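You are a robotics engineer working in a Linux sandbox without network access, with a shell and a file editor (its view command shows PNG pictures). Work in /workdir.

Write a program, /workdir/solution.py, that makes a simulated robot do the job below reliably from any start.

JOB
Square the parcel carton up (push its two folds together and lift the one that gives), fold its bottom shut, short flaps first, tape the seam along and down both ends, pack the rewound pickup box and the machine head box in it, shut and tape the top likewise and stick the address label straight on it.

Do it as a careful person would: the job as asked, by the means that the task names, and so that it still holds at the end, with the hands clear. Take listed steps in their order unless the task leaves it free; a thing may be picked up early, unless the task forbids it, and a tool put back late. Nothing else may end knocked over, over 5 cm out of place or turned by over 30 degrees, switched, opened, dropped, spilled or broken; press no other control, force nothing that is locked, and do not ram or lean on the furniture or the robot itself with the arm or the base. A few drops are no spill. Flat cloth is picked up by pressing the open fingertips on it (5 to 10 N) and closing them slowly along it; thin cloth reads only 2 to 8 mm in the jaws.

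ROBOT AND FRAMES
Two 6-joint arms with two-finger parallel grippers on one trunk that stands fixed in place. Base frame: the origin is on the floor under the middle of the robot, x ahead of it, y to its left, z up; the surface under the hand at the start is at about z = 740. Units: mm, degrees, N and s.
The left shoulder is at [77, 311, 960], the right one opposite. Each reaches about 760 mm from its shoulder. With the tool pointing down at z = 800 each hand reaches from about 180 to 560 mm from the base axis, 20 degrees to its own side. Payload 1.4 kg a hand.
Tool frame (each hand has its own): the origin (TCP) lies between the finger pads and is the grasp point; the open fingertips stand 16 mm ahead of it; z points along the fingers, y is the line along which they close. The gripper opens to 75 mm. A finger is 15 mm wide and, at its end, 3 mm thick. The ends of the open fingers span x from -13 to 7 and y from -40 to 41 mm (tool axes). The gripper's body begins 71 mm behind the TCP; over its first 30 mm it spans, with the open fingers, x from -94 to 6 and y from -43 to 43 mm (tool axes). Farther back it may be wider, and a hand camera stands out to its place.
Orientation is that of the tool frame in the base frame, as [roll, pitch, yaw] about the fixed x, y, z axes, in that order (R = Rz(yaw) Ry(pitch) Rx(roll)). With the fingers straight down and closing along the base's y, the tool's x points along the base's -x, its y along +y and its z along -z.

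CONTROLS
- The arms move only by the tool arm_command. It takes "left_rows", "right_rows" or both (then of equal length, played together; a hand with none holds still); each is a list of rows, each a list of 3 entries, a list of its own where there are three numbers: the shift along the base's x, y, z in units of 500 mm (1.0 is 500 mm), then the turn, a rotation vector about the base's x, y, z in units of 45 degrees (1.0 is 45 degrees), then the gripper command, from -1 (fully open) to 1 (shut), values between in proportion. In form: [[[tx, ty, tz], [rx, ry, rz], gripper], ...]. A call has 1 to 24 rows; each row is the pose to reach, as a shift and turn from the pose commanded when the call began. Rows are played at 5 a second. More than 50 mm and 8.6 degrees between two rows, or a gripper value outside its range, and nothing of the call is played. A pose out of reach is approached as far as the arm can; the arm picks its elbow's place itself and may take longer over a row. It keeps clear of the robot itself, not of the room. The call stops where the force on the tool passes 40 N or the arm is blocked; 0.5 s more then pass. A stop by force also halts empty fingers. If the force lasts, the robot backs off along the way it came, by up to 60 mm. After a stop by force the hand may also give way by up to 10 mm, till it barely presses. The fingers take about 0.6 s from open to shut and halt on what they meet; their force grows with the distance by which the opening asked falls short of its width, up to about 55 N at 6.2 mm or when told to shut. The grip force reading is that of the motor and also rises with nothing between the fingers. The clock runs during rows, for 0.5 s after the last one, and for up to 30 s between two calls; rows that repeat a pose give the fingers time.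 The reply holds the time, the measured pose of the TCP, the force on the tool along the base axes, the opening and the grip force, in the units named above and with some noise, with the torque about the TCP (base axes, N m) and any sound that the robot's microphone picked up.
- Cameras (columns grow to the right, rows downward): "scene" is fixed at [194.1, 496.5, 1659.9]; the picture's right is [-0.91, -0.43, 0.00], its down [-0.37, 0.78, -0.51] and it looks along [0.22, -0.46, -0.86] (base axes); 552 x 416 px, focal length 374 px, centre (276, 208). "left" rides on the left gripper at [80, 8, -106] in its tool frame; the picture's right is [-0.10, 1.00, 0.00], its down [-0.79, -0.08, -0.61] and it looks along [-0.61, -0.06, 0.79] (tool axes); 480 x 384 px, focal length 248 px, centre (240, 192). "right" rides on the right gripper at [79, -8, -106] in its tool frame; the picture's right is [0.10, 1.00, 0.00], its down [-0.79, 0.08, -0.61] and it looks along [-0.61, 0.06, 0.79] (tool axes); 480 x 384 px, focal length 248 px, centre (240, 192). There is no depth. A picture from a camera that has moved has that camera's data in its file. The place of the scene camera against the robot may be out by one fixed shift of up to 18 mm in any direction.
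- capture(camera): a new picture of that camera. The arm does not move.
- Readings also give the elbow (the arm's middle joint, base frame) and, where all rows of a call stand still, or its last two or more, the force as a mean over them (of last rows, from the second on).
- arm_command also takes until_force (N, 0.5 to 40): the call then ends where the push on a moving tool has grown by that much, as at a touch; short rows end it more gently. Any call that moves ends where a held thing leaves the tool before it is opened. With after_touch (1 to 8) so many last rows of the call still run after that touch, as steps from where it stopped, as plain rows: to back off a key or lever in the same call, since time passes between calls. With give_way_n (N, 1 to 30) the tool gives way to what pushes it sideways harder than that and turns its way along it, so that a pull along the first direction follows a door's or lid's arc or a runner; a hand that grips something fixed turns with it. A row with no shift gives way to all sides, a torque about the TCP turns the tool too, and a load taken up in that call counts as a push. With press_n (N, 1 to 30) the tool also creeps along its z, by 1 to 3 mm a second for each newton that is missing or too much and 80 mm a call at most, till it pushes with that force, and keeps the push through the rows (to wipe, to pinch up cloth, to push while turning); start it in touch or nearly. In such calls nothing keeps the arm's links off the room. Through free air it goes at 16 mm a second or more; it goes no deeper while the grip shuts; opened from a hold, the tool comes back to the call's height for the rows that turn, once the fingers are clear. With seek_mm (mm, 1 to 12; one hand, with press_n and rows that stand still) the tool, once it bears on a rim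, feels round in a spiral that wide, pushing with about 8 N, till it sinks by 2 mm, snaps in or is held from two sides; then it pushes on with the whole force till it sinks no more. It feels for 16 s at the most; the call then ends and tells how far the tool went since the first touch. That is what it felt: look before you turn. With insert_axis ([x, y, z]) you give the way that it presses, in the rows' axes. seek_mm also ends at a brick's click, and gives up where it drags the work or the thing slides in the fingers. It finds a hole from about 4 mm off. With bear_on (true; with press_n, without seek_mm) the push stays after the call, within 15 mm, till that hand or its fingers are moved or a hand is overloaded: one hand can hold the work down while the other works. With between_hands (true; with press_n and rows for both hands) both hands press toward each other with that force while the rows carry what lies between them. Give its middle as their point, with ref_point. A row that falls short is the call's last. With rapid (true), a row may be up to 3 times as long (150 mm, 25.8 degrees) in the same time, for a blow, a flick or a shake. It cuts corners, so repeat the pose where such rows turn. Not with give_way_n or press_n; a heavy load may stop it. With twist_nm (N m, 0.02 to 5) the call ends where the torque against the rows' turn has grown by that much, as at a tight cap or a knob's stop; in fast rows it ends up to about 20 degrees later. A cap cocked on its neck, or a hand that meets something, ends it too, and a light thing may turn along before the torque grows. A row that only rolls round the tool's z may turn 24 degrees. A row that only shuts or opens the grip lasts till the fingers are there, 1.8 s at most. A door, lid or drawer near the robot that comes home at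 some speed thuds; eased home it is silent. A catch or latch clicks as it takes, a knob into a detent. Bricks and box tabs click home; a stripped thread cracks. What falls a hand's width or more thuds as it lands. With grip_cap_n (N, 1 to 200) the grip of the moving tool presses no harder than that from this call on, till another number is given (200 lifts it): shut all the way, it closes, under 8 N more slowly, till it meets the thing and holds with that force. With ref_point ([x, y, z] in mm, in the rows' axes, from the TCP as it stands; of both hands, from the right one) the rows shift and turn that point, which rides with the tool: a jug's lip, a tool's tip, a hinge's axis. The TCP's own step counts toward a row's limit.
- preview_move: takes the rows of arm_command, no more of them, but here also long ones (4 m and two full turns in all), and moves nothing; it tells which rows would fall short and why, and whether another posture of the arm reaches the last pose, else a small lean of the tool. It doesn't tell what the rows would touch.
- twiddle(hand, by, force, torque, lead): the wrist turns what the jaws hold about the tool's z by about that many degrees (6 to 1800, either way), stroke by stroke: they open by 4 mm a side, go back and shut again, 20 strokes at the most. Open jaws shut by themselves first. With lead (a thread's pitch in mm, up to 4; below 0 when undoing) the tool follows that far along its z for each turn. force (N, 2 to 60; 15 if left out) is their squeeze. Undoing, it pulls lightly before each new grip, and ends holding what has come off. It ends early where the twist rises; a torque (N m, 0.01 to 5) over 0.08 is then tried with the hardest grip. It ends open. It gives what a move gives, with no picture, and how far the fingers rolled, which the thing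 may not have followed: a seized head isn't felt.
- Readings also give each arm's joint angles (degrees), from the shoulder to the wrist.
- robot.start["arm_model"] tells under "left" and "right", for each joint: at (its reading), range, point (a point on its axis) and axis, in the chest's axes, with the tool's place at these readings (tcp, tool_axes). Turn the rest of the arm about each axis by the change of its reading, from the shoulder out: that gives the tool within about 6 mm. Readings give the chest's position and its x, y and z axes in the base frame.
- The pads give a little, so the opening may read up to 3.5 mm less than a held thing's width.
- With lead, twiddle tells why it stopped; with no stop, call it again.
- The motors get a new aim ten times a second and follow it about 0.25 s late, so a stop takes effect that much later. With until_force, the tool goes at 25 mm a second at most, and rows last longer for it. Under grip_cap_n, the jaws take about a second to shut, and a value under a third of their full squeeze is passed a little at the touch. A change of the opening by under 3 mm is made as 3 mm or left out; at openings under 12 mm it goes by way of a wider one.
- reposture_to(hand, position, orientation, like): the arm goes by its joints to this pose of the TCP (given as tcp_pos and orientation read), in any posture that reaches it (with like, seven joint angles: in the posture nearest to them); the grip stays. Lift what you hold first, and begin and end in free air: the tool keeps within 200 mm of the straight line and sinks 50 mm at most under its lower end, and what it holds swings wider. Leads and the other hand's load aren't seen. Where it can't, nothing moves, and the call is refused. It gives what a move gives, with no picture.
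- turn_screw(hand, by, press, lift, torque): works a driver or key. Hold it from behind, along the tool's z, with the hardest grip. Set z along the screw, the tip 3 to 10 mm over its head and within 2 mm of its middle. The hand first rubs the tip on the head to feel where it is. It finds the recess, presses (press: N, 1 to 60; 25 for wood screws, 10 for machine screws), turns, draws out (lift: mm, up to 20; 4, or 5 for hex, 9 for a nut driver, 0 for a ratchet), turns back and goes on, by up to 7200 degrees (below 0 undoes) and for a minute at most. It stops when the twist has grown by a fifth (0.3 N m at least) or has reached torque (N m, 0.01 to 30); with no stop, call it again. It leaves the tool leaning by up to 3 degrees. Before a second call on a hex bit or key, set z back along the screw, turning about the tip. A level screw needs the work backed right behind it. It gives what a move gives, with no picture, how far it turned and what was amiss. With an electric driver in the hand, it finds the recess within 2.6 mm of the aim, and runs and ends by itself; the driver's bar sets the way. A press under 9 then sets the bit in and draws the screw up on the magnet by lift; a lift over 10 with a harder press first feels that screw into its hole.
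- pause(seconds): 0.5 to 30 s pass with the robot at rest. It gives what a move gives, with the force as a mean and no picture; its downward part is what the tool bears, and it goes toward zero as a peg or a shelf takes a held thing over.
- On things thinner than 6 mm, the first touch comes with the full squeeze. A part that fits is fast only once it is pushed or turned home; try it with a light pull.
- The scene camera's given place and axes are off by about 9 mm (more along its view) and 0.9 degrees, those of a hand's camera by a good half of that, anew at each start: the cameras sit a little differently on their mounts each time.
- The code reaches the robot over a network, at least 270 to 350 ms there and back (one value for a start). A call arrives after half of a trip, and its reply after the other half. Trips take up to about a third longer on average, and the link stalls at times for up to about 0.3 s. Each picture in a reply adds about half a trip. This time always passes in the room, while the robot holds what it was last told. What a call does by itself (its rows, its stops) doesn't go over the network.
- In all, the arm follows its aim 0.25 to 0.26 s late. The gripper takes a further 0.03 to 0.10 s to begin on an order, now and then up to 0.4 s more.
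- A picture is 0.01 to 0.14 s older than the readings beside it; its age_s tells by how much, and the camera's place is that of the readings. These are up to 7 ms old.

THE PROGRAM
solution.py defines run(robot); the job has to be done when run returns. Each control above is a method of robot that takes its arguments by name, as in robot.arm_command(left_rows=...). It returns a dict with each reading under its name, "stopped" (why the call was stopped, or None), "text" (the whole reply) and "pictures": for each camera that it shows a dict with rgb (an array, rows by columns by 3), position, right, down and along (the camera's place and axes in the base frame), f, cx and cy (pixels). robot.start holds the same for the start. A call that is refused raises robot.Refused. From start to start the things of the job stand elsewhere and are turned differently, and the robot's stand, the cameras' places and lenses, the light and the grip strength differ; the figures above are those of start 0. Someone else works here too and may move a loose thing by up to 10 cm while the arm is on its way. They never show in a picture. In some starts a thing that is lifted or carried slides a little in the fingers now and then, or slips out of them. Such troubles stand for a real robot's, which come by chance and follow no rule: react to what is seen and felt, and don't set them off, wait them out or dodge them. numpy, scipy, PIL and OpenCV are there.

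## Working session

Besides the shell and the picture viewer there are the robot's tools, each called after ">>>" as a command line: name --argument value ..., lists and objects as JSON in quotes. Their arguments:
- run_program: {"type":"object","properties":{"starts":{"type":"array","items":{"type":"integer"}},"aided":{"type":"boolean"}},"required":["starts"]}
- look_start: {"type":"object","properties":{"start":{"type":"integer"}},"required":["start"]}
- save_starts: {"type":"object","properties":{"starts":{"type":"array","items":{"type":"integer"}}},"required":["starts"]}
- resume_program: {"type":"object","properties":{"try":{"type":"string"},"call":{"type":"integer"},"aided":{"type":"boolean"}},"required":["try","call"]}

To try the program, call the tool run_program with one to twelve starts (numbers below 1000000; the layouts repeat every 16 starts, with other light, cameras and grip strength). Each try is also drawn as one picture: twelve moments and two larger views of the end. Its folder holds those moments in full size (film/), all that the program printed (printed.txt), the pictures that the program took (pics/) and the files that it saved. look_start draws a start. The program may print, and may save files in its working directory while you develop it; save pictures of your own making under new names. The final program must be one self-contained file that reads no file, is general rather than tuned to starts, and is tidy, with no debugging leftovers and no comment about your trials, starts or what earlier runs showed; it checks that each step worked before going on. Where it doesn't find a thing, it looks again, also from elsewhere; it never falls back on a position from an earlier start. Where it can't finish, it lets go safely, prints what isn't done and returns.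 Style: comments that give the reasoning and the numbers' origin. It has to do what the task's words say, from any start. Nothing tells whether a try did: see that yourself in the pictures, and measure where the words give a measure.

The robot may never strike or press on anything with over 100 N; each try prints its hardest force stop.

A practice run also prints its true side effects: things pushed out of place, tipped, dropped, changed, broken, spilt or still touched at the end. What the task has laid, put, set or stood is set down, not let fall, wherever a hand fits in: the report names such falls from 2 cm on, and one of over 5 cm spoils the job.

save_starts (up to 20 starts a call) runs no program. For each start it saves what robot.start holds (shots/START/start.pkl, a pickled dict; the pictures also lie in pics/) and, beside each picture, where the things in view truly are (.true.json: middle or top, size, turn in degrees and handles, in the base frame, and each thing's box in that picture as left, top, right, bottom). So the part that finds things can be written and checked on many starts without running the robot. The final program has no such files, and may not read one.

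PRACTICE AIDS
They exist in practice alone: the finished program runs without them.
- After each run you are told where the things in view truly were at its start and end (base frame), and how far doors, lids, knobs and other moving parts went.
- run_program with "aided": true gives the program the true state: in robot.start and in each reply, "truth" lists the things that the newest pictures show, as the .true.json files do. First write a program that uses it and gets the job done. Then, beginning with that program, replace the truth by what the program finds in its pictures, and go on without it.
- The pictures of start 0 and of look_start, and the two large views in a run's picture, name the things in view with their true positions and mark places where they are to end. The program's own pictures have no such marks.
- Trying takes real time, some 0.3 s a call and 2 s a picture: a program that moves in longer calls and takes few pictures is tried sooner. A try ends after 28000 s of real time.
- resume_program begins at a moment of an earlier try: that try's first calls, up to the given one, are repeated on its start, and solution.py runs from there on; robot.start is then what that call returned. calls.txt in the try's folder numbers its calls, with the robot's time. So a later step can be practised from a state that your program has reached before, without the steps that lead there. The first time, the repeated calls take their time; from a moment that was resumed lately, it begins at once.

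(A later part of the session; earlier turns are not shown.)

```bash
cd /workdir && sed -n 288,300p job.py; cat eyes.py
```

```text
        options = grid((-25, 0, 25), range(-45, 46, 15), (1, -1), (20, 32, 44), (0, 8, 16))
        touched = [[self.carton.flap_box('far', 0)]] * 2 + [[]] * 6
        for _ in range(2):
            easy = [stand(*option) for option in options if option[3] < 40]
            away = self.carton.at(0, -HALF[1] + 12, HALF[2] + FLAP), -self.carton.R[:, 2] * 45
            if (self.rate('right', easy, self.room('carton'), touched).max() > 9 or self.carton.c[0] > 430
                    or self.push_plan(*away, rated=True) < 3):
                break
            self.push(*away)
            self.carton = self.carton._replace(c=self.carton.c - self.carton.R[:, 2] * 45)
            self.find_carton()
            touched = [[self.carton.flap_box('far', 0)]] * 2 + [[]] * 6
from things import *


# ---------------------------------------------------------------- seeing

# Ranges of log(red / green), log(blue / green) and log brightness. Each is taken against
# the table's green, which cancels the light and the camera's colour cast.
COLOURS = {'table': ((-.3, .075), (-.13, .13), (-1.5, .6)),
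           'card': ((.22, .66), (-.6, -.03), (-3, 1.2)),
           'orange': ((.42, 1.1), (-3, -.3), (-3, 1.2)),
           'rim': ((.27, 1.1), (-3, .03), (-3, 1.2)),
           'tape': ((.4, 1), (-3, -.55), (-3, 1.2)),
           'red': ((.68, 2), (-.25, .22), (-1.2, 1.2)),
           'purple': ((.27, 1.3), (.17, .9), (-3, 1.2)),
           'white': ((-.1, .28), (-.02, .4), (.2, 2)),
           'black': ((.04, .3), (.06, .5), (-4, -.15)),
           'board': ((.06, .6), (-.6, .06), (-1.2, .8))}
SOFTNESS = V(.015, .02, .06)

# A convex flat piece of a thing. Faces of one patch show no edge between them.
Face = namedtuple('Face', 'corners colour patch')
Fit = namedtuple('Fit', 'values error outline inside seen score')


def prism(pose, outline, low, high, colour, patch):
    """Top and sides of an upright prism."""
    top, foot = (pose.p + np.c_[outline, np.full(len(outline), z)] @ pose.R.T for z in (high, low))
    sides = [np.array([top[i - 1], top[i], foot[i], foot[i - 1]]) for i in range(len(top) * (high > low))]
    return [Face(corners, colour, patch) for corners in [top] + sides]


def oblong(x0, x1, y0, y1):
    return np.array([(x0, y0), (x1, y0), (x1, y1), (x0, y1)], float)


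def disc(x, y, radius):
    return np.array([(x + radius * cos(a), y + radius * sin(a)) for a in range(0, 360, 24)]) * 1.0


def placed(x, y, z, yaw):
    return Pose(V(x, y, z), Rz(yaw))


def carton_faces(carton, flaps):
    # The folds take up a little of the walls.
    shear = X, V(.983 * carton.skew, np.sqrt(1 - carton.skew ** 2), 0), Z
    panels = {}
    for (side, n), bent in zip(SIDES.items(), flaps):
        middle, along = n * HALF, cross(Z, n)
        wall, flap = (along * (abs(along) @ HALF + more) for more in (0, -4.75))
        panels[side + ' wall'] = middle + np.outer((-1, 1, 1, -1), wall) + np.outer((-1, -1, 1, 1), Z * HALF[2])
        for end, angle in (1, bent), (-1, 0):
            if end > 0 or carton.foot == ON_FLAPS:
                hinge = middle + Z * end * (HALF[2] + (CARD - 8 * abs(n[0])) * max(sin(angle), 0) / 2)
                edge = hinge + (Z * end * cos(angle) - n * sin(angle)) * (FLAP - 2 * abs(n[0]))
                panels[side + ' foot' * (end < 0)] = np.array([hinge - flap, hinge + flap, edge + flap, edge - flap])
    if carton.foot == ON_BOTTOM:
        panels['bottom'] = np.c_[oblong(-1, 1, -1, 1) * HALF[:2], np.full(4, -ON_BOTTOM)]
    axes = shear @ carton.R.T
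    return [Face(carton.c + corners @ axes, 'card', name) for name, corners in panels.items()]


def lying(x, y, az, angle, foot):
    """The carton on its near wall, its side walls at this angle."""
    return Carton(V(x, y, TABLE + CARD + HALF[1] * sin(angle)), exp(heading(az) * -90) @ Rz(az), foot, cos(angle))


def flat_faces(x, y, yaw, angle=2.2):
    return carton_faces(lying(x, y, yaw + 180, angle, ON_FLAPS), (0, 0, 0, 0))


def gun_faces(x, y, yaw):
    gun = placed(x, y, TABLE + 29, yaw)
    return (prism(gun, disc(-106, 60, 54.8), -25, 23, 'orange', 'roll') + prism(gun, disc(-106, 60, 37.5), 24.5, 24.5, 'red', 'hub')
            + prism(gun, oblong(-295, -175, 23.5, 45.5), -16, 14, 'red', 'handle'))


def box_faces(name, z, x, y, yaw):
    (length, width, height), top = GOODS[name], placed(x, y, z, yaw)
    outline = oblong(-1, 1, -1, 1) * (length, width) / 2
    return (prism(top, outline, -height, 0, 'purple' if 'pickup' in name else 'rim', name)
            + prism(top, outline - np.sign(outline) * 5, .3, .3, 'white', name + ' tag'))


def feeder_faces(x, y, yaw):
    label = placed(x, y, TABLE + 87, yaw)
    return (prism(label, oblong(-33, 85, -60, 60), -75, -1, 'black', 'feeder')
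            + prism(label, oblong(-57, 57, -38, 38), 0, 0, 'white', 'label'))


def board_faces(x, y, yaw):
    return prism(placed(x, y, TABLE, yaw), oblong(-160, 160, -100, 100), 0, 12, 'board', 'board')


def table_faces(edge):
    """A strip along the table's near edge."""
    return [Face(np.c_[oblong(edge, edge + 40, y, y + 100), np.full(4, TABLE)], 'table', 'table') for y in range(-600, 300, 100)]


def leaflet_faces(x, y, yaw):
    return [Face(V(x, y, TABLE + 3) + np.array([(-96, -211, 0), (-96, 211, 0), (56, 211, 262), (56, -211, 262)]) @ Rz(yaw).T, 'white', 'leaflet')]


class View:
    """A picture, and where its camera is. That may be off by about its slack, in mm and degrees."""

    def __init__(self, picture, slack, green=None, fix=np.zeros(6)):
        axes = np.array([picture[axis] for axis in ('right', 'down', 'along')], float).T
        self.told, self.slack, self.f = Pose(V(*picture['position']), axes), np.repeat(slack, 3), picture['f']
        self.usual = fix
        self.correct(fix)
        self.coarse = 2 if self.f < 300 else 1  # from near by, what the models leave out covers more pixels
        self.centre = V(picture['cx'], picture['cy']) - .5
        self.rgb = np.sqrt(picture['rgb'].astype(np.float32))
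        logs = np.log(cv2.GaussianBlur(picture['rgb'].astype(np.float32), (0, 0), .7) + 4)
        r, g, b = np.moveaxis(logs, -1, 0)
        table = (2 * g - r - b > .2) & (g > r) & (g > np.log(50))
        self.green = np.median(logs[table], 0) if green is None or table.mean() > .08 else green
        r, g, b = np.moveaxis(logs - self.green, -1, 0)
        self.tones, self.maps = np.dstack([r - g, b - g, (r + g + b) / 3]), {}
        self.open, self.glare = np.ones(r.shape, np.float32), np.float32(picture['rgb'][..., 0] > 245)

    def correct(self, fix):
        self.fix, self.camera = fix, Pose(self.told.p + fix[:3], exp(fix[3:]) @ self.told.R)

    def like(self, colour):
        """How surely each pixel has this colour, from 0 to 1."""
        if colour not in self.maps:
            low, high = np.float32(COLOURS[colour]).T
            within_ = (np.minimum(self.tones - low, high - self.tones) / np.float32(SOFTNESS)).min(-1)
            self.maps[colour] = np.maximum((1 + np.tanh(within_ / 2)) / 2, self.glare * .7 * (colour in ('rim', 'purple')))
        return self.maps[colour]

    def project(self, points):
        local = (points - self.camera.p) @ self.camera.R
        return self.centre + self.f * local[..., :2] / np.maximum(local[..., 2:], 5)

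    def shows(self, faces):
        """Leaves out the faces that lie beside the picture or reach behind the camera."""
        pixels = [self.project(face.corners) for face in faces]
        return [face for face, at in zip(faces, pixels) if (at.max(0) > -20).all() and (at.min(0) < 2 * self.centre + 20).all()
                and ((face.corners - self.camera.p) @ self.camera.R[:, 2]).min() > 15]

    def rays(self, pixels):
        return np.concatenate([(pixels - self.centre) / self.f, np.ones_like(pixels[..., :1])], -1) @ self.camera.R.T

    def onto(self, points, z):
        """Where the lines of sight through these points meet a level."""
        rays = points - self.camera.p
        return self.camera.p + rays * (z - self.camera.p[2]) / np.minimum(rays[..., 2:], -1e-3)

    def read(self, image, pixels):
        flat = np.float32(pixels.reshape(-1, pixels.shape[-2], 2))
        return cv2.remap(image, flat, None, cv2.INTER_LINEAR).reshape(pixels.shape[:-1] + image.shape[2:])

    def hide(self, points, margin=2):
        """Leaves out what lies behind the hull of these points."""
        points = points[(points - self.camera.p) @ self.camera.R[:, 2] > 5]
        if len(points):
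            hull = cv2.convexHull(np.int32(np.clip(self.project(points), -3000, 3000)))
            cv2.fillConvexPoly(self.open, hull, 0)
            cv2.polylines(self.open, [hull], True, 0, 2 * margin)

    def hit(self, faces, pixels):
        """The number of the face that shows at each pixel, or -1."""
        rays, found, nearest = self.rays(pixels), np.full(len(pixels), -1), np.zeros(len(pixels))
        for k, face in enumerate(faces):
            corners = face.corners - self.camera.p
            following = np.roll(corners, -1, 0)
            planes = corners[:, [1, 2, 0]] * following[:, [2, 0, 1]] - corners[:, [2, 0, 1]] * following[:, [1, 2, 0]]
            normal = planes.sum(0)
            away = normal @ corners[0]
            nearness = rays @ normal / (away + 1e-9)
            shows = (nearness > nearest) & (rays @ planes.T * away > 0).all(1)
            found[shows], nearest[shows] = k, nearness[shows]
        return found

    def search(self, model, guesses, z, middle, reach):
        """Slides each guess, whose first two values are x and y, over the picture as seen from above
        at this height. Returns them with their best x and y, the best one first."""
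        step, drawings = 3, []
        for guess in guesses:
            faces = sorted(model(*middle[:2], *guess), key=lambda face: face.corners[:, 2].mean())
            drawings.append([(np.clip(self.onto(face.corners, z)[:, :2] - middle[:2], -600, 600), face.colour) for face in faces])
        every = np.vstack([corners for drawing in drawings for corners, _ in drawing])
        low, size, spare = every.min(0) - 15, np.int32((np.ptp(every, axis=0) + 30) / step), int(reach / step)
        xs, ys = (middle[i] + low[i] + step * np.arange(-spare, size[i] + spare) for i in (0, 1))
        pixels = self.project(np.dstack([*np.meshgrid(xs, ys), np.full((len(ys), len(xs)), z)]))
        colours = sorted({colour for _, colour in drawings[0]})
        seen = self.read(self.open, pixels)
        maps = cv2.merge([(self.read(self.like(colour), pixels) - .3) * seen for colour in colours])
        found = []
        for guess, drawing in zip(guesses, drawings):
            shape = np.zeros((size[1], size[0], len(colours)), np.float32)
            for corners, colour in drawing:
                cv2.fillConvexPoly(shape, np.int32((corners - low) / step * 16), [float(colour == c) for c in colours], shift=4)
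            # Round the thing its colours must end.
            rim = cv2.dilate(shape.max(-1), np.ones((7, 7))) - shape.max(-1)
            _, score, _, at = cv2.minMaxLoc(cv2.matchTemplate(maps, shape - .5 * rim[..., None], cv2.TM_CCORR))
            found.append((score, V(*middle[:2] + step * (np.array(at) - spare), *guess)))
        return [values for _, values in sorted(found, key=lambda pair: -pair[0])]

    def align(self, faces, reach=42):
        """Turns the camera so that the faces come to lie on their colours."""
        faces, step = self.shows(faces), 3
        size = np.int32(2 * self.centre / step) + 1
        pixels = np.dstack(np.meshgrid(*[(np.arange(n + 2 * reach // step) - reach // step) * float(step) for n in size]))
        hit = self.hit(faces, pixels.reshape(-1, 2)).reshape(pixels.shape[:2])
        colours, score = np.array([face.colour for face in faces] + ['']), 0
        for colour in set(colours) - {'', 'table'}:
            seen = ((self.like(colour) - .4) * self.open)[::step, ::step][:size[1], :size[0]]
            score = score + cv2.matchTemplate(np.float32(colours[hit] == colour), np.ascontiguousarray(seen), cv2.TM_CCORR)
        if np.ndim(score):
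            shifts = np.dstack(np.meshgrid(*[np.arange(n) * step - reach for n in score.shape[::-1]]))
            x, y = shifts.reshape(-1, 2)[np.argmax(score - (shifts ** 2).sum(-1) / 60)]
            self.correct(self.fix + np.r_[0, 0, 0, self.camera.R @ np.degrees(V(-y, x, 0) / self.f) * .8])

    def edges(self, faces, reach):
        """Looks across the visible edges for where they are in the picture. Returns, for points on
        them: weights on the corners, normals, offsets, sureness, whether colours part there, and patches."""
        corners = self.project(np.vstack([face.corners for face in faces]))
        counts = np.array([len(face.corners) for face in faces])
        owner, starts = np.repeat(np.arange(len(faces)), counts), np.cumsum(counts) - counts
        following = starts[owner] + (np.arange(len(owner)) + 1 - starts[owner]) % counts[owner]
        along = corners[following] - corners
        lengths = np.linalg.norm(along, axis=1) + 1e-6
        parts = np.clip(np.round(lengths / 8), 1, 24).astype(int)
        edge = np.repeat(np.arange(len(owner)), parts)
        share = (np.arange(len(edge)) - (np.cumsum(parts) - parts)[edge] + .5) / parts[edge]
        points, tangents = corners[edge] + along[edge] * share[:, None], (along / lengths[:, None])[edge]
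        normals = tangents[:, ::-1] * (1, -1)
        middles = np.add.reduceat(corners, starts) / counts[:, None]
        normals *= np.sign(((points - middles[owner[edge]]) * normals).sum(1))[:, None]
        inner, outer = self.hit(faces, np.vstack([points - normals * .2, points + normals * 1.2])).reshape(2, -1)
        colours, patches = (np.array([face[i] for face in faces] + ['']) for i in (1, 2))
        keep = ((inner == owner[edge]) & (colours[inner] != '') & (patches[inner] != patches[outer]) & (lengths[edge] > 3)
                & (self.read(self.open, points[None])[0] > .99))
        # An edge that lies on another face is left to the face in front, whose own edge it is.
        edge, share, points, tangents, normals, inner, outer = (a[keep] for a in (edge, share, points, tangents, normals, inner, outer))
        if not len(edge):
            return None
        offsets = np.arange(-reach - 3, reach + 3.1, .5)
        spread = np.minimum(lengths / parts, 8)[edge, None, None, None] * V(-.37, -.12, .12, .37)[:, None, None]
        pixels = points[:, None, None] + normals[:, None, None] * offsets[:, None] + tangents[:, None, None] * spread

        def sides(profile, near, far):
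            n = len(offsets) - 12
            return [np.mean([profile[:, 6 + sign * k:6 + sign * k + n] for k in range(near, far + 1)], 0) for sign in (-1, 1)]

        contrast = np.linalg.norm(np.subtract(*sides(self.read(self.rgb, pixels).mean(1), 1, 3)), axis=-1)
        own = np.zeros(pixels.shape[::2])
        for colour in set(colours[inner]):
            own[colours[inner] == colour] = self.read(self.like(colour), pixels[colours[inner] == colour]).mean(1)
        (inside, outside), parting = sides(own, 2, 5), colours[inner] != colours[outer]
        sure = np.where(parting[:, None], inside * (1 - .85 * outside), np.minimum(inside, outside))
        sure *= contrast / (contrast + 1.5) * np.minimum(*sides(self.read(self.open, pixels).min(1), 1, 4))
        offsets = offsets[6:-6]
        best = np.argmax(sure * np.exp(-(offsets / reach) ** 2 / 2), 1)[:, None]
        around = np.clip(best + np.arange(-3, 4), 0, len(offsets) - 1)
        peak = np.take_along_axis(contrast, around, 1) ** 4 + 1e-9
        weights = np.zeros((len(edge), len(owner)))
        weights[np.arange(len(edge)), edge], weights[np.arange(len(edge)), following[edge]] = 1 - share, share
        offsets = (offsets[around] * peak).sum(1) / peak.sum(1)
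        return weights, normals, offsets, np.take_along_axis(sure, best, 1)[:, 0], parting, patches[inner]

    def evidence(self, faces, patch):
        """How much of the faces' edges shows, less what should show; those of one patch count twice."""
        faces = self.shows(faces)
        found = faces and self.edges(faces, 2 * self.coarse)
        if not found:
            return 0
        _, _, offsets, sure, _, patches = found
        return (sure * np.exp(-(offsets / self.coarse / 2) ** 2) - .28) @ (1 + (patches == patch)) / self.coarse

    def judge(self, faces, scenery=()):
        """Of the faces' area (mm2): what has their colour, what is in sight, all of it; and a score that
        grows with each part that they explain, by its colour and by being as bright as its face."""
        faces = [face for face in faces if ((face.corners - self.camera.p) @ self.camera.R[:, 2]).min() > 15]
        if not faces:
            return np.zeros(4)
        points = np.vstack([face.corners for face in faces])
        low, high = (np.clip(end(self.project(points), 0), -200, 750) for end in (np.min, np.max))
        step = max(1, np.sqrt(np.prod(high - low) / 6000))
        pixels = np.dstack(np.meshgrid(*[np.arange(a, b + step, step) for a, b in zip(low, high)]))
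        hit = self.hit(faces + self.shows(scenery), pixels.reshape(-1, 2)).reshape(pixels.shape[:2])
        seen, bright = self.read(self.open, pixels) > .99, self.read(self.tones, pixels)[..., 2]
        likes = {colour: self.read(self.like(colour), pixels) for colour in {face.colour for face in faces}}
        right = uneven = 0
        for k, face in enumerate(faces):
            mine = seen & (hit == k)
            if mine.any():
                right += likes[face.colour][mine].sum()
                uneven += (np.minimum(abs(bright[mine] - np.median(bright[mine])), .5) * likes[face.colour][mine]).sum()
        whole = (hit >= 0) & (hit < len(faces))
        shown, size = (seen & whole).sum(), step * np.linalg.norm(points.mean(0) - self.camera.p) / self.f
        return V(right, shown, whole.sum(), 2 * right - shown - 1.5 * uneven) * size ** 2


def fit(views, model, start, spread, usual=None, scenery=(), reaches=(7, 5, 4, 3, 2, 2), trust=1):
    """Moves a model's values, and the cameras, till the edges lie on those in the pictures. The values
    may stray from the usual ones by about their spread. The scenery stays where it is."""
    def corners(faces):
        return np.vstack([face.corners for face in faces])

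    values, usual, n = np.array(start, float), np.array(start if usual is None else usual, float), len(start)
    # The card's thickness and a picture's blur widen every outline alike: that is a camera's seventh value.
    prior = np.concatenate([spread, *[np.r_[view.slack, .3 * view.coarse] for view in views]]) ** -2.0
    outline, error = 0, np.array(spread, float)
    for reach in reaches:
        own, rows = model(*values), []
        nudged = [model(*values + e * .2) for e in np.eye(n)]
        for k, view in enumerate(views):
            shown = {id(face) for face in view.shows(own)}
            mine, rest = [i for i, face in enumerate(own) if id(face) in shown], view.shows(scenery)
            faces = [own[i] for i in mine] + rest
            found = view.edges(faces, reach * view.coarse) if faces else None
            if found is None:
                continue
            weights, normals, offsets, sure, parting, _ = found
            points, now = corners(faces), view.project(corners(faces))
            moved = ([corners([other[i] for i in mine] + rest) for other in nudged] + [points - e * .2 for e in np.eye(3)]
                     + [view.camera.p + (points - view.camera.p) @ exp(e * .2) for e in np.eye(3)])
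            J = np.zeros((len(offsets), len(prior)))
            J[:, np.r_[:n, n + 7 * k:n + 7 * k + 7]] = np.c_[
                np.array([((weights @ (view.project(P) - now)) * normals).sum(1) * 5 for P in moved]).T, parting]
            counts = parting & (weights[:, :sum(len(own[i].corners) for i in mine)].sum(1) > .5)
            rows.append((J / view.coarse, offsets / view.coarse, sure, counts))
        if not rows:
            break
        J, offsets, sure, counts = (np.concatenate(column) for column in zip(*rows))
        back, change = np.concatenate([usual - values, *[np.r_[view.usual - view.fix, 0] for view in views]]), 0 * prior
        for scale in np.geomspace(reach, reach / 4, 5):
            weight = trust * sure ** 2 / (1 + ((offsets - J @ change) / scale) ** 2) ** 2
            H = J.T * weight @ J + np.diag(prior)
            change = np.linalg.solve(H, J.T * weight @ offsets + prior * back)
        values += change[:n]
        for view, more in zip(views, change[n:].reshape(-1, 7)):
            view.correct(view.fix + more[:6])
        outline = ((sure > .2) & (abs(offsets - J @ change) < 1.2))[counts].sum() / max(counts.sum(), 8)
        error = np.sqrt(np.diag(np.linalg.inv(H)))[:n]
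    right, shown, whole, score = np.sum([view.judge(model(*values), scenery) for view in views], 0)
    return Fit(values, error, outline, right / max(shown, 1), shown / max(whole, 1), score)


def seek(views, model, guesses, z, middle, reach, spread, scenery=()):
    """The best fit of a thing that lies within reach of a point, from where each view suggests it."""
    before, found = [view.fix for view in views], []
    for view in views:
        first = view.search(model, guesses, z, middle, reach)[0]
        for start in view.search(model, guesses, z, first, 30)[:3]:
            for other in views:
                if other.coarse > 1:
                    other.align([*model(*start), *scenery])
            found.append((fit(views, model, start, spread, None, scenery, (11, 7, 5, 4, 3, 2, 2)), [other.fix for other in views]))
            for other, fix in zip(views, before):
                other.correct(fix)
    best, fixes = max(found, key=lambda pair: merit(pair[0]))
    for view, fix in zip(views, fixes):
        view.correct(fix)
    return best


def merit(found):
    return found.score * (1 + found.outline * np.sign(found.score))


def corners_of(box):
    return box.c + np.array(grid(*[(-.5, .5)] * 3)) * box.size @ box.R.T


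def hide_arm(view, hand, p, R, opening, own=False):
    """The hand's own camera sees between its fingers, and nothing of the arm."""
    points = hand_points(hand, opening)[0]
    fingers = points[points[:, 2] > -71]
    for part in *(fingers[fingers[:, 1] * side >= 0] for side in (-1, 1)), np.array(grid((-94, 12), (-60, 60), (-66, -100))):
        view.hide(p + part @ R.T, 12 if own else 5)
    if not own:
        for box in arm_boxes(hand, p, R, opening)[4:6]:
            view.hide(corners_of(box), 5)
        links = ik(hand, p, R)[2]
        ball = np.array([v for v in grid(*[(-1, 0, 1)] * 3) if any(v)])
        for a, b in (BASE[hand], links[0]), (links[0], links[3]), (links[3], links[4]), (links[4], links[5]):
            view.hide(np.vstack([end + 48 * ball / np.linalg.norm(ball, axis=1)[:, None] for end in (a, b)]), 3)
```

```bash
cd /workdir && sed -n '/^class Arms/,$p' core.py; cat things.py; cat v22.py
```

```text
class Arms:
    """Plays wanted poses on the robot. The joints are springs, so a push or a carried weight
    is made by commanding each joint beyond its wanted angle by torque / stiffness."""

    stretch = .06

    def __init__(self, robot):
        self.robot, self.reply, self.sounds = robot, robot.start, []
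        self.load = {h: (0.0, 0 * Z) for h in HANDS}
        self.sent = {h: self.pose(h) for h in HANDS}
        self.want = {h: Way(*self.pose(h), 75, FREE) for h in HANDS}

    def call(self, name, **args):
        reply = getattr(self.robot, name)(**args)
        if 'left_tcp_pos' in reply:
            self.reply = reply
        self.sounds += re.findall(r'\w+', ' '.join(re.findall(r'heard:(.*)', reply['text'])))
        return reply

    def heard(self, sound):
        """How often this sound has come since it was last asked for."""
        count = self.sounds.count(sound)
        self.sounds = [other for other in self.sounds if other != sound]
        return count

    def pose(self, hand):
        R = Rotation.from_euler('xyz', self.reply[hand + '_orientation'], degrees=True).as_matrix()
        return np.array(self.reply[hand + '_tcp_pos'], float), R

    def opening(self, hand):
        return self.reply[hand + '_opening']

    def weight(self, hand, R):
        newtons, middle = self.load[hand]
        return wrench(newtons * Z, R @ middle)

    def command(self, hand, way):
        q = ik(hand, way.p, way.R)[0]
        J = jacobian(hand, q)
        bend = J.T @ (way.push + self.weight(hand, way.R)) / STIFFNESS
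        # The robot calls an arm blocked once its command lies some 75 mm from it.
        bend *= self.stretch / max(self.stretch, np.linalg.norm(J[:3] @ bend))
        return fk(hand, np.clip(q + np.degrees(bend), Q_MIN + 1, Q_MAX - 1))

    def line(self, hand, ways, step=35, turn=7, start=None):
        """Rows along straight lines through these ways; what a way leaves out stays as it was."""
        rows, last = [], start or self.want[hand]
        for way in ways:
            way = fill(last, way)
            spin = log(way.R @ last.R.T)
            n = int(np.ceil(max(1, np.linalg.norm(way.p - last.p) / step, np.linalg.norm(spin) / turn,
                                np.linalg.norm(way.push[:3] - last.push[:3]) / 2.5)))
            for t in np.arange(1, n + 1) / n:
                rows.append(Way(last.p + (way.p - last.p) * t, exp(spin * t) @ last.R, way.opening,
                                last.push + (way.push - last.push) * t))
            last = way
        return rows

    def play(self, paths, **options):
        """Plays rows for one hand or both together; returns why it was stopped, or None."""
        paths = {h: list(itertools.accumulate(rows, fill, initial=self.want[h]))[1:] for h, rows in paths.items()}
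        n = max(len(rows) for rows in paths.values())
        steps, last = [], dict(self.sent)
        for i in range(n):
            ways = {h: rows[min(i, len(rows) - 1)] for h, rows in paths.items()}
            poses = {h: self.command(h, way) for h, way in ways.items()}
            parts = int(np.ceil(max(max(1, np.linalg.norm(p - last[h][0]) / 48,
                                        np.linalg.norm(log(R @ last[h][1].T)) / 8.3)
                                    for h, (p, R) in poses.items())))
            for t in np.arange(1, parts + 1) / parts:
                steps.append({h: (last[h][0] + (p - last[h][0]) * t, blend(last[h][1], R, t), ways[h])
                              for h, (p, R) in poses.items()})
            last.update(poses)
        for i in range(0, len(steps), 24):
            chunk = steps[i:i + 24]
            rows = {h + '_rows': self.rows(h, [(*s[h][:2], s[h][2].opening) for s in chunk]) for h in paths}
            reply = self.call('arm_command', **rows, **options)
            for h in paths:
                self.sent[h], self.want[h] = chunk[-1][h][:2], chunk[-1][h][2]
            if reply['stopped'] or 'as far as the arm can' in reply['text']:
                self.recover(paths)
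                return reply['stopped'] or 'out of reach'
        return None

    def rows(self, hand, poses):
        p0, R0 = self.sent[hand]
        return [[((p - p0) / 500).tolist(), (log(R @ R0.T) / 45).tolist(), float(np.clip(1 - opening / 37.5, -1, 1))]
                for p, R, opening in poses]

    def reaches(self, hand, ways, then=()):
        """Asks the robot whether its own guard would let the hand take these ways, and then the other
        hand those. Three rows lead there, and don't count."""
        commands = [self.command(hand, fill(self.want[hand], way)) for way in ways[:12]]
        start, goal = ik(hand, *self.sent[hand])[0], ik(hand, *commands[0])[0]
        poses = {hand: list(zip(*fk(hand, start + (goal - start) * V(.25, .5, .75)[:, None]))) + commands}
        if then:
            other = OTHER[hand]
            poses[other] = [self.sent[other]] * len(poses[hand]) + [self.command(other, way) for way in then]
            poses[hand] += commands[-1:] * len(then)
        try:
            reply = self.call('preview_move', **{h + '_rows': self.rows(h, [(*c, 0) for c in poses[h]]) for h in poses})
        except self.robot.Refused:
            return True
        return all(int(row) <= 3 for row in re.findall(r"row (\d+): the arm would meet", reply['text']))

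    def recover(self, hands):
        """After a stop the commanded pose isn't told, so it is set anew to where the hand is."""
        for h in hands:
            p, R = self.pose(h)
            self.sent[h], self.want[h] = (p, R), Way(p, R, self.want[h].opening, FREE)
            try:
                self.call('reposture_to', hand=h, position=self.reply[h + '_tcp_pos'],
                          orientation=self.reply[h + '_orientation'], like=self.reply[h + '_joint angles'])
            except self.robot.Refused:
                # The motors' torque then shows it roughly.
                q = ik(h, p, R)[0]
                felt = np.r_[self.reply[h + '_contact_force'], self.reply[h + '_torque']]
                self.sent[h] = fk(h, q - np.degrees(jacobian(h, q).T @ felt / STIFFNESS))

    def move(self, hand, *ways, step=35, turn=7, **options):
        return self.play({hand: self.line(hand, ways, step, turn)}, **options)

    def move_both(self, left, right, step=35, turn=7):
        return self.play({'left': self.line('left', left, step, turn),
                          'right': self.line('right', right, step, turn)})

    def shift(self, hand, by, **options):
        return self.move(hand, Way(self.want[hand].p + by), **options)

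    def grip(self, hand, opening, **options):
        way = self.want[hand]._replace(opening=opening)
        return self.play({hand: [way] * 3}, **options)

    def error(self, hand):
        """How far the hand is from where it is wanted: shift (mm) and turn (degrees)."""
        (p, R), want = self.pose(hand), self.want[hand]
        return p - want.p, log(R @ want.R.T)

    def exerted(self, hand, point=TIP):
        """The force (N) that the hand exerts at this point of the tool, from the springs' deflection."""
        p, R = self.pose(hand)
        q = ik(hand, p, R)[0]
        J = jacobian(hand, q)
        torque = STIFFNESS * np.radians(ik(hand, *self.sent[hand])[0] - q) - J.T @ self.weight(hand, R)
        A = J.T @ np.array([wrench(e, R @ point) for e in np.eye(3)]).T
        friction = V(.8, .8, .8, .15, .15, .15)
        return np.linalg.lstsq(A / friction[:, None], torque / friction, rcond=None)[0]
from core import *


# ---------------------------------------------------------------- the things

# Carton: half the distances between the walls' middle planes, half the walls' height, a flap.
HALF = V(111.75, 76.75, 50.5)
FLAP, CARD = 76.0, 3.5
SIDES = {'left': X, 'right': -X, 'near': Y, 'far': -Y}
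# From the walls' middle down to the table: on the open flaps, and on the shut bottom.
ON_FLAPS, ON_BOTTOM = HALF[2] + FLAP, HALF[2] + CARD


class Carton(namedtuple('Carton', 'c R foot skew')):
    """Middle of the walls and axes: x along the seam to the left, z out of the end being worked on.
    Skew is the sine of the angle by which the walls are out of square."""

    def at(self, x, y, z):
        return self.c + self.R @ V(x + y * self.skew, y, z)

    def top(self, x, y, z=0):
        return self.at(x, y, ON_BOTTOM - 1 + z)

    def flap(self, side, angle):
        """Middle of the hinge and axes: y out of the outer face, z up the flap. 90 degrees is shut."""
        n = SIDES[side]
        hinge = n * HALF + Z * (HALF[2] - 4 * abs(n[0]))  # the short flaps fold under the long ones
        up, out = Z * cos(angle) - n * sin(angle), n * cos(angle) + Z * sin(angle)
        return self.at(*hinge), self.R @ np.array([cross(out, up), out, up]).T

    def flap_box(self, side, angle):
        hinge, F = self.flap(side, angle)
        return Box(hinge + F[:, 2] * FLAP / 2, F, (144 if SIDES[side][0] else 214, 12, FLAP))

    def walls(self):
        return [Box(self.at(*(n * (HALF + 4) + Z * (HALF[2] - self.foot) / 2)), self.R,
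                    V(227, 157, HALF[2] + self.foot) * (1 - abs(n)) + 12 * abs(n)) for n in SIDES.values()]

    def block(self, flaps=FLAP):
        height = self.foot + HALF[2] + flaps
        return Box(self.at(0, 0, height / 2 - self.foot), self.R, (227 + 157 * abs(self.skew), 157, height))

    def pinch(self, side, angle, along, skew, sign, opening=0):
        """A grip on a long flap's faces, 20 mm from its edge."""
        hinge, F = self.flap(side, angle)
        z = self.R[:, 0] * sin(skew) - F[:, 2] * cos(skew)
        return Way(hinge + F[:, 2] * (FLAP - 20) + self.R[:, 0] * along, frame(z, sign * cross(F[:, 1], z)),
                   opening, FREE)


def tipped(edge, az, tilt, foot, skew):
    """The carton on its way from lying (0) to standing (90), about the edge that it rolls over."""
    R = exp(heading(az) * (tilt - 90)) @ Rz(az)
    return Carton(edge - Carton(0, R, foot, skew).at(0, HALF[1] + CARD / 2, -foot), R, foot, skew)


def tube(flat, angle):
    """What the carton takes up as it lies on its front wall (x to the right), its side walls at this angle."""
    shift, height = 150 * cos(angle), 150 * sin(angle) + 7
    return [Box(flat.p + flat.R @ V(shift / 2, 0, height / 2), flat.R, (227 + abs(shift), 2 * ON_FLAPS, height))]


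# The gun's frame lies in its roller: x from the handle to the nose, y toward the roll, z along the axle.
GUN_PARTS = [((-107, 60, 0), (110, 110, 58)), ((-30, 12, 0), (84, 50, 58)), ((-231, 34.5, 0), (128, 22, 32))]
GUN_BALLS = np.array([(-285, 34.5, 0, 20), (-250, 34.5, 0, 20), (-107, 60, 0, 58), (-50, 15, 0, 32), (0, 0, 0, 28)])
GUN_WEIGHT, GUN_MIDDLE, ROLLER = 4.4, V(-115, 50, 0), 11.0
BOX_WEIGHT = 2.0
GOODS = {'rewound pickup box': V(110, 52, 40), 'machine head box': V(125, 50, 35)}
LABEL = V(114, 76, 0)

Pose = namedtuple('Pose', 'p R')


def within(frame_, inner):
    return Pose(frame_.p + frame_.R @ inner.p, frame_.R @ inner.R)


def inverse(pose):
    return Pose(-pose.p @ pose.R, pose.R.T)


def gun_boxes(gun):
    return [Box(gun.p + gun.R @ V(*c), gun.R, size) for c, size in GUN_PARTS]


def box_of(name, top):
    return Box(top.p - top.R[:, 2] * GOODS[name][2] / 2, top.R, GOODS[name])


def grown(boxes, by):
    return [Box(b.c, b.R, np.add(b.size, 2 * by)) for b in boxes]


def grid(*axes):
    return list(itertools.product(*axes))
from v18 import *
def band(view,gun,top):
    xs,zs=np.arange(-110.,0,3),np.arange(-66.,67)
    x,z=np.meshgrid(xs,zs,indexing='ij'); y=np.interp(x,(-110,-60,0),(6,8,-5))
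    P=gun.p+np.dstack([x,y,z])@gun.R.T; px=view.project(P); ok=(P[...,2]>top+6).all(1)
    L=view.read(view.like('orange'),px)
    return L,ok
ims=[]
D=get(tag='align',cam='left',run=lambda r:r>=83); D=[d for d in D if d['run']!=88]+[d for d in D if d['run']==88][::4]
for d in D:
    s=load([e for e in get(run=d['run'],k=d['k'],n=d['n']+1)][0]); d=load(d); S=d['state']; T=truth(s); T.update(truth(d))
    if 'red tape gun' not in T: continue
    w,_=prep(d); t=true_carton(T,w.carton)
    if t is None: continue
    w.flaps=dict.fromkeys(SIDES,90); t[4:]=90; c=w.carton_model()[0](*t)[0]; F=carton_faces(c,[90]*4)
    v=View(d['pic'],(6,2.2),V(*np.log([100,120,100]))); v.pic=d['pic']['rgb']
    g0=[e for e in get(run=d['run'],k=d['k'],cam='left') if e['tag'][:7]=='confirm' and e['step']=='square'] or get(k=d['k'],cam='left',tag='board')
    v=View(d['pic'],(6,2.2),view(load(g0[0])).green); v.pic=d['pic']['rgb']; hide_arm(v,'left',*d['pose']['left'],d['opening']['left'],True)
    v.align(F); f=fit([v],lambda z:F,[0],[1],reaches=(11,7,5,4,3,2,2))
    gun=within(Pose(*d['pose']['right']),inverse(S['hold']))
    g=T['red tape gun']; cc=np.array(g['centre'],float); dd=np.array(g['handles'][0])-cc; G=exp(np.degrees(cross(unit(gun.R@V(-89,-17,0)),unit(dd))))@gun.R; tr=cc+G@V(142,-51.5,0)
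    L,ok=band(v,gun,c.top(0,0)[2]); prof=L[ok].mean(0)
    K=np.r_[-np.ones(8),np.ones(50),-np.ones(8)]; sc=np.convolve(prof-.3*0,K,'same'); z=np.argmax(sc)-66
    print(d['run'],d['k'],d['n'],'place',(gun.p-c.top(0,0))@c.R,'true dz %.0f'%((tr-gun.p)@gun.R[:,2]),'seen',z,'%.2f'%(sc.max()/50),ok.sum(),Q(f))
    v.open[:]=1; im=drawn(v,[F],1); im[:111,:266]=np.uint8(np.kron(L*(.4+.6*ok[:,None]),np.ones((3,2)))*255)[...,None]; ims.append(im)
sheet(ims[:15],5,s=.75)
```

```bash
cd /workdir && cat vs.py | cut -c1-260; cat v21.py | cut -c1-260; sed -n '/^def prep/,/^if __name__/p' v18.py | cut -c1-220; sed -n '/^def jacobian/,/^def /p' core.py; grep -n "STIFFNESS =" core.py
```

```text
"""dev: access to recorded pictures"""
import pickle,glob,os,numpy as np,cv2
import job; job.Carton.__new__.__defaults__=(0.,)
def recs(pat): return [dict(pickle.load(open(f,'rb')),file=f) for f in sorted(glob.glob(f'/workdir/runs/{pat}/rec/*.pkl'))]
def index():
    out=[]
    old={d['file']:d for d in pickle.load(open('/workdir/v/index.pkl','rb'))} if os.path.exists('/workdir/v/index.pkl') else {}
    for f in sorted(glob.glob('/workdir/runs/*/rec/*.pkl')):
        if f in old: out.append(old[f]); continue
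        try: d=pickle.load(open(f,'rb'))
        except Exception: continue
        r=f.split('/')[-3]; out.append(dict(file=f,run=int(r[:3]),k=int(r.split('start')[1]),cam=d['cam'],tag=d['tag'],step=d['step'],n=d['n']))
    pickle.dump(out,open('/workdir/v/index.pkl','wb')); return out
def get(**k):
    return [d for d in index() if all((v(d[a]) if callable(v) else d[a]==v) for a,v in k.items())]
def load(d): return dict(pickle.load(open(d['file'],'rb')),**d)
def sheet(ims,cols,out='/workdir/v/a.png',s=1):
    ims=[cv2.resize(i,None,fx=s,fy=s,interpolation=cv2.INTER_AREA if s<1 else cv2.INTER_CUBIC) for i in ims]
    h=max(i.shape[0] for i in ims); w=max(i.shape[1] for i in ims); W=np.zeros((h*((len(ims)+cols-1)//cols),w*cols,3),np.uint8)
    for k,i in enumerate(ims): W[k//cols*h:k//cols*h+i.shape[0],k%cols*w:k%cols*w+i.shape[1]]=i
    cv2.imwrite(out,W[...,::-1])
from eyes import *
def truth(d): return {t['name']:t for t in d['truth'] or []}
def view(d,fix=None,arms=True):
    if d['cam']!='scene': v=View(d['pic'],(8,3))
    elif fix is None: v=View(d['pic'],(10,.6))
    else: v=View(d['pic'],(.1,.01),fix=fix)
    v.pic=d['pic']['rgb']
    if arms:
        for h in HANDS:
            if d['cam'] in ('scene',h): hide_arm(v,h,*d['pose'][h],d['opening'][h],d['cam']==h)
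    return v
def drawn(v,faces,s=2,box=None,text='',pad=25):
    im=v.pic.copy(); im[v.open<.5]=im[v.open<.5]//2+np.uint8([0,0,70]); im=cv2.resize(im,None,fx=s,fy=s,interpolation=cv2.INTER_CUBIC)
    for F in faces:
        F=v.shows(F); e=v.edges(F,2*v.coarse) if F else None
        if e is None: continue
        w,n,o,sure,part,_=e; P=w@v.project(np.vstack([f.corners for f in F]))
        for p,nn,oo,ss in zip(P,n,o,sure):
            t=nn[::-1]*(1,-1)*2; a,b=(np.int32(((p+k*t)+.5)*s*16-8) for k in(-1,1)); cv2.line(im,tuple(map(int,a)),tuple(map(int,b)),(0,255,255) if ss>.2 and abs(oo)<1.2*v.coarse else (255,0,255),1,cv2.LINE_AA,4)
    if box=='auto':
        P=v.project(np.vstack([f.corners for F in faces for f in F])); m=(P.min(0)+P.max(0))/2; r=np.ptp(P,axis=0).max()/2+pad
        M=np.array([[1,0,-(m[0]-r)*s],[0,1,-(m[1]-r)*s]]); im=cv2.warpAffine(im,M.round(),(int(2*r*s),)*2); im=cv2.resize(im,(400,400),interpolation=cv2.INTER_AREA)
    for i,t in enumerate(text.split('\n')): cv2.putText(im,t,(3,13+15*i),0,.45,(255,255,0),1,cv2.LINE_AA)
    return im
def true_models(T):
    M={}
    if 'parcel carton inside' in T:
        t=T['parcel carton inside']; R=Rz(t['yaw']); p=np.array(t['top'],float)+R[:,1]*44.5+R[:,0]*76.75
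        M['flat']=(flat_faces,V(p[0],p[1],t['yaw']))
    if 'red tape gun' in T:
        g=T['red tape gun']; p=np.array(g['centre'])+Rz(g['yaw'])@V(142,-51.5,0); M['gun']=(gun_faces,V(p[0],p[1],g['yaw']))
    if 'address label' in T: t=T['address label']; M['label']=(feeder_faces,V(*t['centre'][:2],t['yaw']+90))
    for n in GOODS:
        if n in T: t=T[n]; M[n]=(functools.partial(box_faces,n,t['foot_top_z'][1]),V(*t['centre'][:2],t['yaw']))
    return M

from watch import *
class Fake(Watcher):
    """replays one recorded picture at a time"""
    def __init__(s): s.green={}; s.fix=None; s.landmarks={}; s.goods={}; s.things={}; s.carries={h:None for h in HANDS}; s.carton=None; s.log=[]; s.flaps=dict.fromkeys(SIDES,0)
    def call(s,name,camera): return {'pictures':{camera:s.d['pic']}}
    def pose(s,h): return s.d['pose'][h]
    def opening(s,h): return s.d['opening'][h]
    def show(s,d): s.d=d; v=s.view(d['cam']); v.pic=d['pic']['rgb']; return v
    def sighted(s,n,f): s.log.append((n,f))
def shot(k):
    import json
    S=pickle.load(open(f'/workdir/shots/{k}/start.pkl','rb'))
    return dict(pic=S['pictures']['scene'],cam='scene',k=k,pose={h:(V(*S[h+'_tcp_pos']),Rotation.from_euler('xyz',S[h+'_orientation'],degrees=True).as_matrix()) for h in HANDS},opening={h:75 for h in HANDS})
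def true_places(T):
    M=true_models(T); P={{'flat':'carton','label':'feeder'}.get(n,n):x for n,(m,x) in M.items()}
    if 'olive work board' in T: t=T['olive work board']; P['board']=V(*t['centre'][:2],t['yaw']+90)
    if 'carton leaflet' in T: t=T['carton leaflet']; P['leaflet']=V(*t['centre'][:2],t['yaw']+90)
    return P
def off(n,a,b): return V(*(a-b)[:2],wrap(a[2]-b[2],180 if n in GOODS or n=='board' else 360))
def Q(f): return f"o{f.outline:.2f} i{f.inside:.2f} s{f.seen:.2f} e{f.error[:2].max():.0f}"

def phase2(d): return d['state'].get('carton') is not None and d['state']['carton'].foot==ON_BOTTOM
def true_carton(T,c):
    """x,y,az,angle,flaps for a believed carton c"""
    if 'parcel carton inside' not in T: return None
    t=T['parcel carton inside']; top=np.array(t['top'],float); W=[T[n]['now'] if 'back' not in n else 180-T[n]['now'] for n in T if n.endswith('wall') and 'now' in T[n]]
    if not W: return None
    a=W[0]; az=azimuth(c.R[:,0]); R=Rz(wrap(t['yaw']-az,180))@c.R; two=c.foot==ON_BOTTOM
    m=top+R[:,2]*44.5*(1 if two else -1)-R[:,0]*76.75*cos(a)
    if c.R[2,2]>.5: m=m+R[:,1]*76.75*(1-sin(a))*(-1 if two else 1)
    end='top' if two else 'bottom'; N=dict(left='left',right='right',near='back' if two else 'front',far='front' if two else 'back')
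    return V(*m[:2],azimuth(R[:,0]),180-a if two else a,*[T.get(f'parcel carton {N[s]} {end} flap',{}).get('now',np.nan) for s in SIDES])
from v18 import *
def one(ds):
    ds=[load(d) for d in ds]; d=ds[0]; name=d['tag'][8:].replace('label','feeder'); S=d['state']
    try: w,t=prep(d)
    except Exception: return None
    T={}
    for x in ds: T.update(truth(x))
    if name=='carton':
        c=w.carton or lying(0,0,azimuth(-w.flat.R[:,0]),2,ON_FLAPS); t=true_carton(T,c)
        if t is None: return None
        if d['step'][:4]=='tape': w.flaps=dict.fromkeys(SIDES,90)
        p=w.carton.c if w.carton else w.flat.p+w.flat.R[:,0]*75
    else:
        t=true_places(T).get(name)
        if t is None: return None
        w.gun=S['gun']; w.goods=S['goods']; w.label=S['label']; p=V(*t[:2],780)
    V_=[w.show(x) for x in ds if x['cam']=='scene' or np.linalg.norm(x['pose'][x['cam']][0]-p)<300]; H=[x['cam'] for x in ds if x['cam']!='scene' and np.linalg.norm(x['pose'][x['cam']][0]-p)<300]
    f,far=w.fit_thing(name,V_,30); e=(f.values[:3]-t[:3]); e[2]=wrap(e[2],180)
    F=carton_faces(*w.carton_model()[0](*f.values)) if name=='carton' else box_faces(name,w.goods[name].p[2],*f.values) if name in GOODS else LOOKS[name].model(*f.values)
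    out=[]
    for h,v in zip(H,V_[1:]):
        P=d['pose'][h][0]; dl=v.fix[:3]+(exp(v.fix[3:])-np.eye(3))@(P-v.told.p); g=fit([v],lambda z:F,[0],[1],scenery=w.scenery(name),reaches=(2,))
        out.append(dict(d=(d['run'],d['k'],d['n'],d['step'],h,name),e=e,f=f,g=g,far=far,dl=dl,tool=dl@d['pose'][h][1],rot=v.fix[3:],im=drawn(v,[F],1,None,f"{d['run']}_{d['k']} {d['step']} {h}\ne{e} d{dl} r{v.fix[3:]}\n{Q(f)} | {Q(g)}")))
    return out
if __name__=='__main__':
    G={}
    for d in get(tag=lambda t:t[:7]=='confirm',k=lambda k:k<16,run=lambda r:r>=73): G.setdefault((d['run'],d['k'],d['n']-('scene','left','right').index(d['cam'])),[]).append(d)
    G=[g for g in G.values() if len(g)==3]; print(len(G))
    with Pool(2) as p: O=sum([o for o in p.map(one,G) if o],[])
    pickle.dump(O,open('v/conf.pkl','wb'))
    for st in sorted({o['d'][3:5] for o in O}):
        S=[o for o in O if o['d'][3:5]==st]; E=np.array([o['e'] for o in S]); D=np.array([o['dl'] for o in S])
        print(*st,len(S),'sure',sum(sure(o['f']) for o in S),'emax',abs(E).max(0),'delta',D.mean(0),D.std(0),'tool',np.mean([o['tool'] for o in S],0),'own o %.2f/%.2f'%(np.median([o['g'].outline for o in S]),min([o['g'].outline for o in S])))
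    B={o['d'][3:5]:o for o in O}; sheet([o['im'] for o in B.values()][:20],5,s=.8)
def prep(d):
    w=Fake(); k=d['k']; w.fix=FIX[k]; S=d['state']; T=json.load(open(f'known/{k}.json')); T.update(truth(d)); P=true_places(T)
    w.green={'scene':None}
    for n in 'feeder','board','leaflet':
        if n in P: w.put(n,*P[n])
    w.carton=S.get('carton'); w.flaps=S.get('flaps',w.flaps); w.flat=S.get('flat'); w.angle=2.2; w.carries=S.get('carries',w.carries)
    if w.carton is None:
        c=lying(0,0,azimuth(-w.flat.R[:,0]),2,ON_FLAPS); t=true_carton(truth(d),c); w.angle=87 if t is not None and t[3]>50 else 2.2
    else: c=w.carton; t=true_carton(truth(d),c)
    return w,t
def one(d):
    d=load(d)
    try: w,t=prep(d)
    except Exception as e: return None
    if t is None: return None
    t0=time.time(); v=w.show(d); f=w.fit_carton([v],130); e=f.values-t; e[2]=wrap(e[2],180); sh=w.carton_model()[0]
    return dict(d=(d['run'],d['k'],d['n'],d['step'],d['cam']),e=e,f=f,t=t,time=time.time()-t0,im=drawn(v,[carton_faces(*sh(*f.values))],2,'auto',f"{d['run']}_{d['k']} {d['step']}\n{e}\n{Q(f)}"))
if __name__=='__main__':
def jacobian(hand, q):
    """Rows: the TCP's shift (m) and turn (rad) for one radian of each joint."""
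    p, R = fk(hand, q)
    A, pitch = Rz(q[0]), q[1] + q[2] + q[3] - 90
    shoulder = BASE[hand] + 20 * A[:, 0]
    elbow = shoulder + A @ V(sin(q[1]), 0, cos(q[1])) * UPPER
    last = p - R @ HAND
    wrist = last - A @ V(cos(pitch), 0, -sin(pitch)) * WRIST
    axes = np.array([Z, A[:, 1], A[:, 1], A[:, 1], A @ V(sin(pitch), 0, cos(pitch)), R[:, 2]])
    points = np.array([BASE[hand], shoulder, elbow, wrist, last, last])
    return np.vstack([np.cross(axes, p - points).T / 1000, axes.T])


def wrench(force, arm=0 * Z):
101:STIFFNESS = V(80, 80, 80, 10, 10, 10)
```

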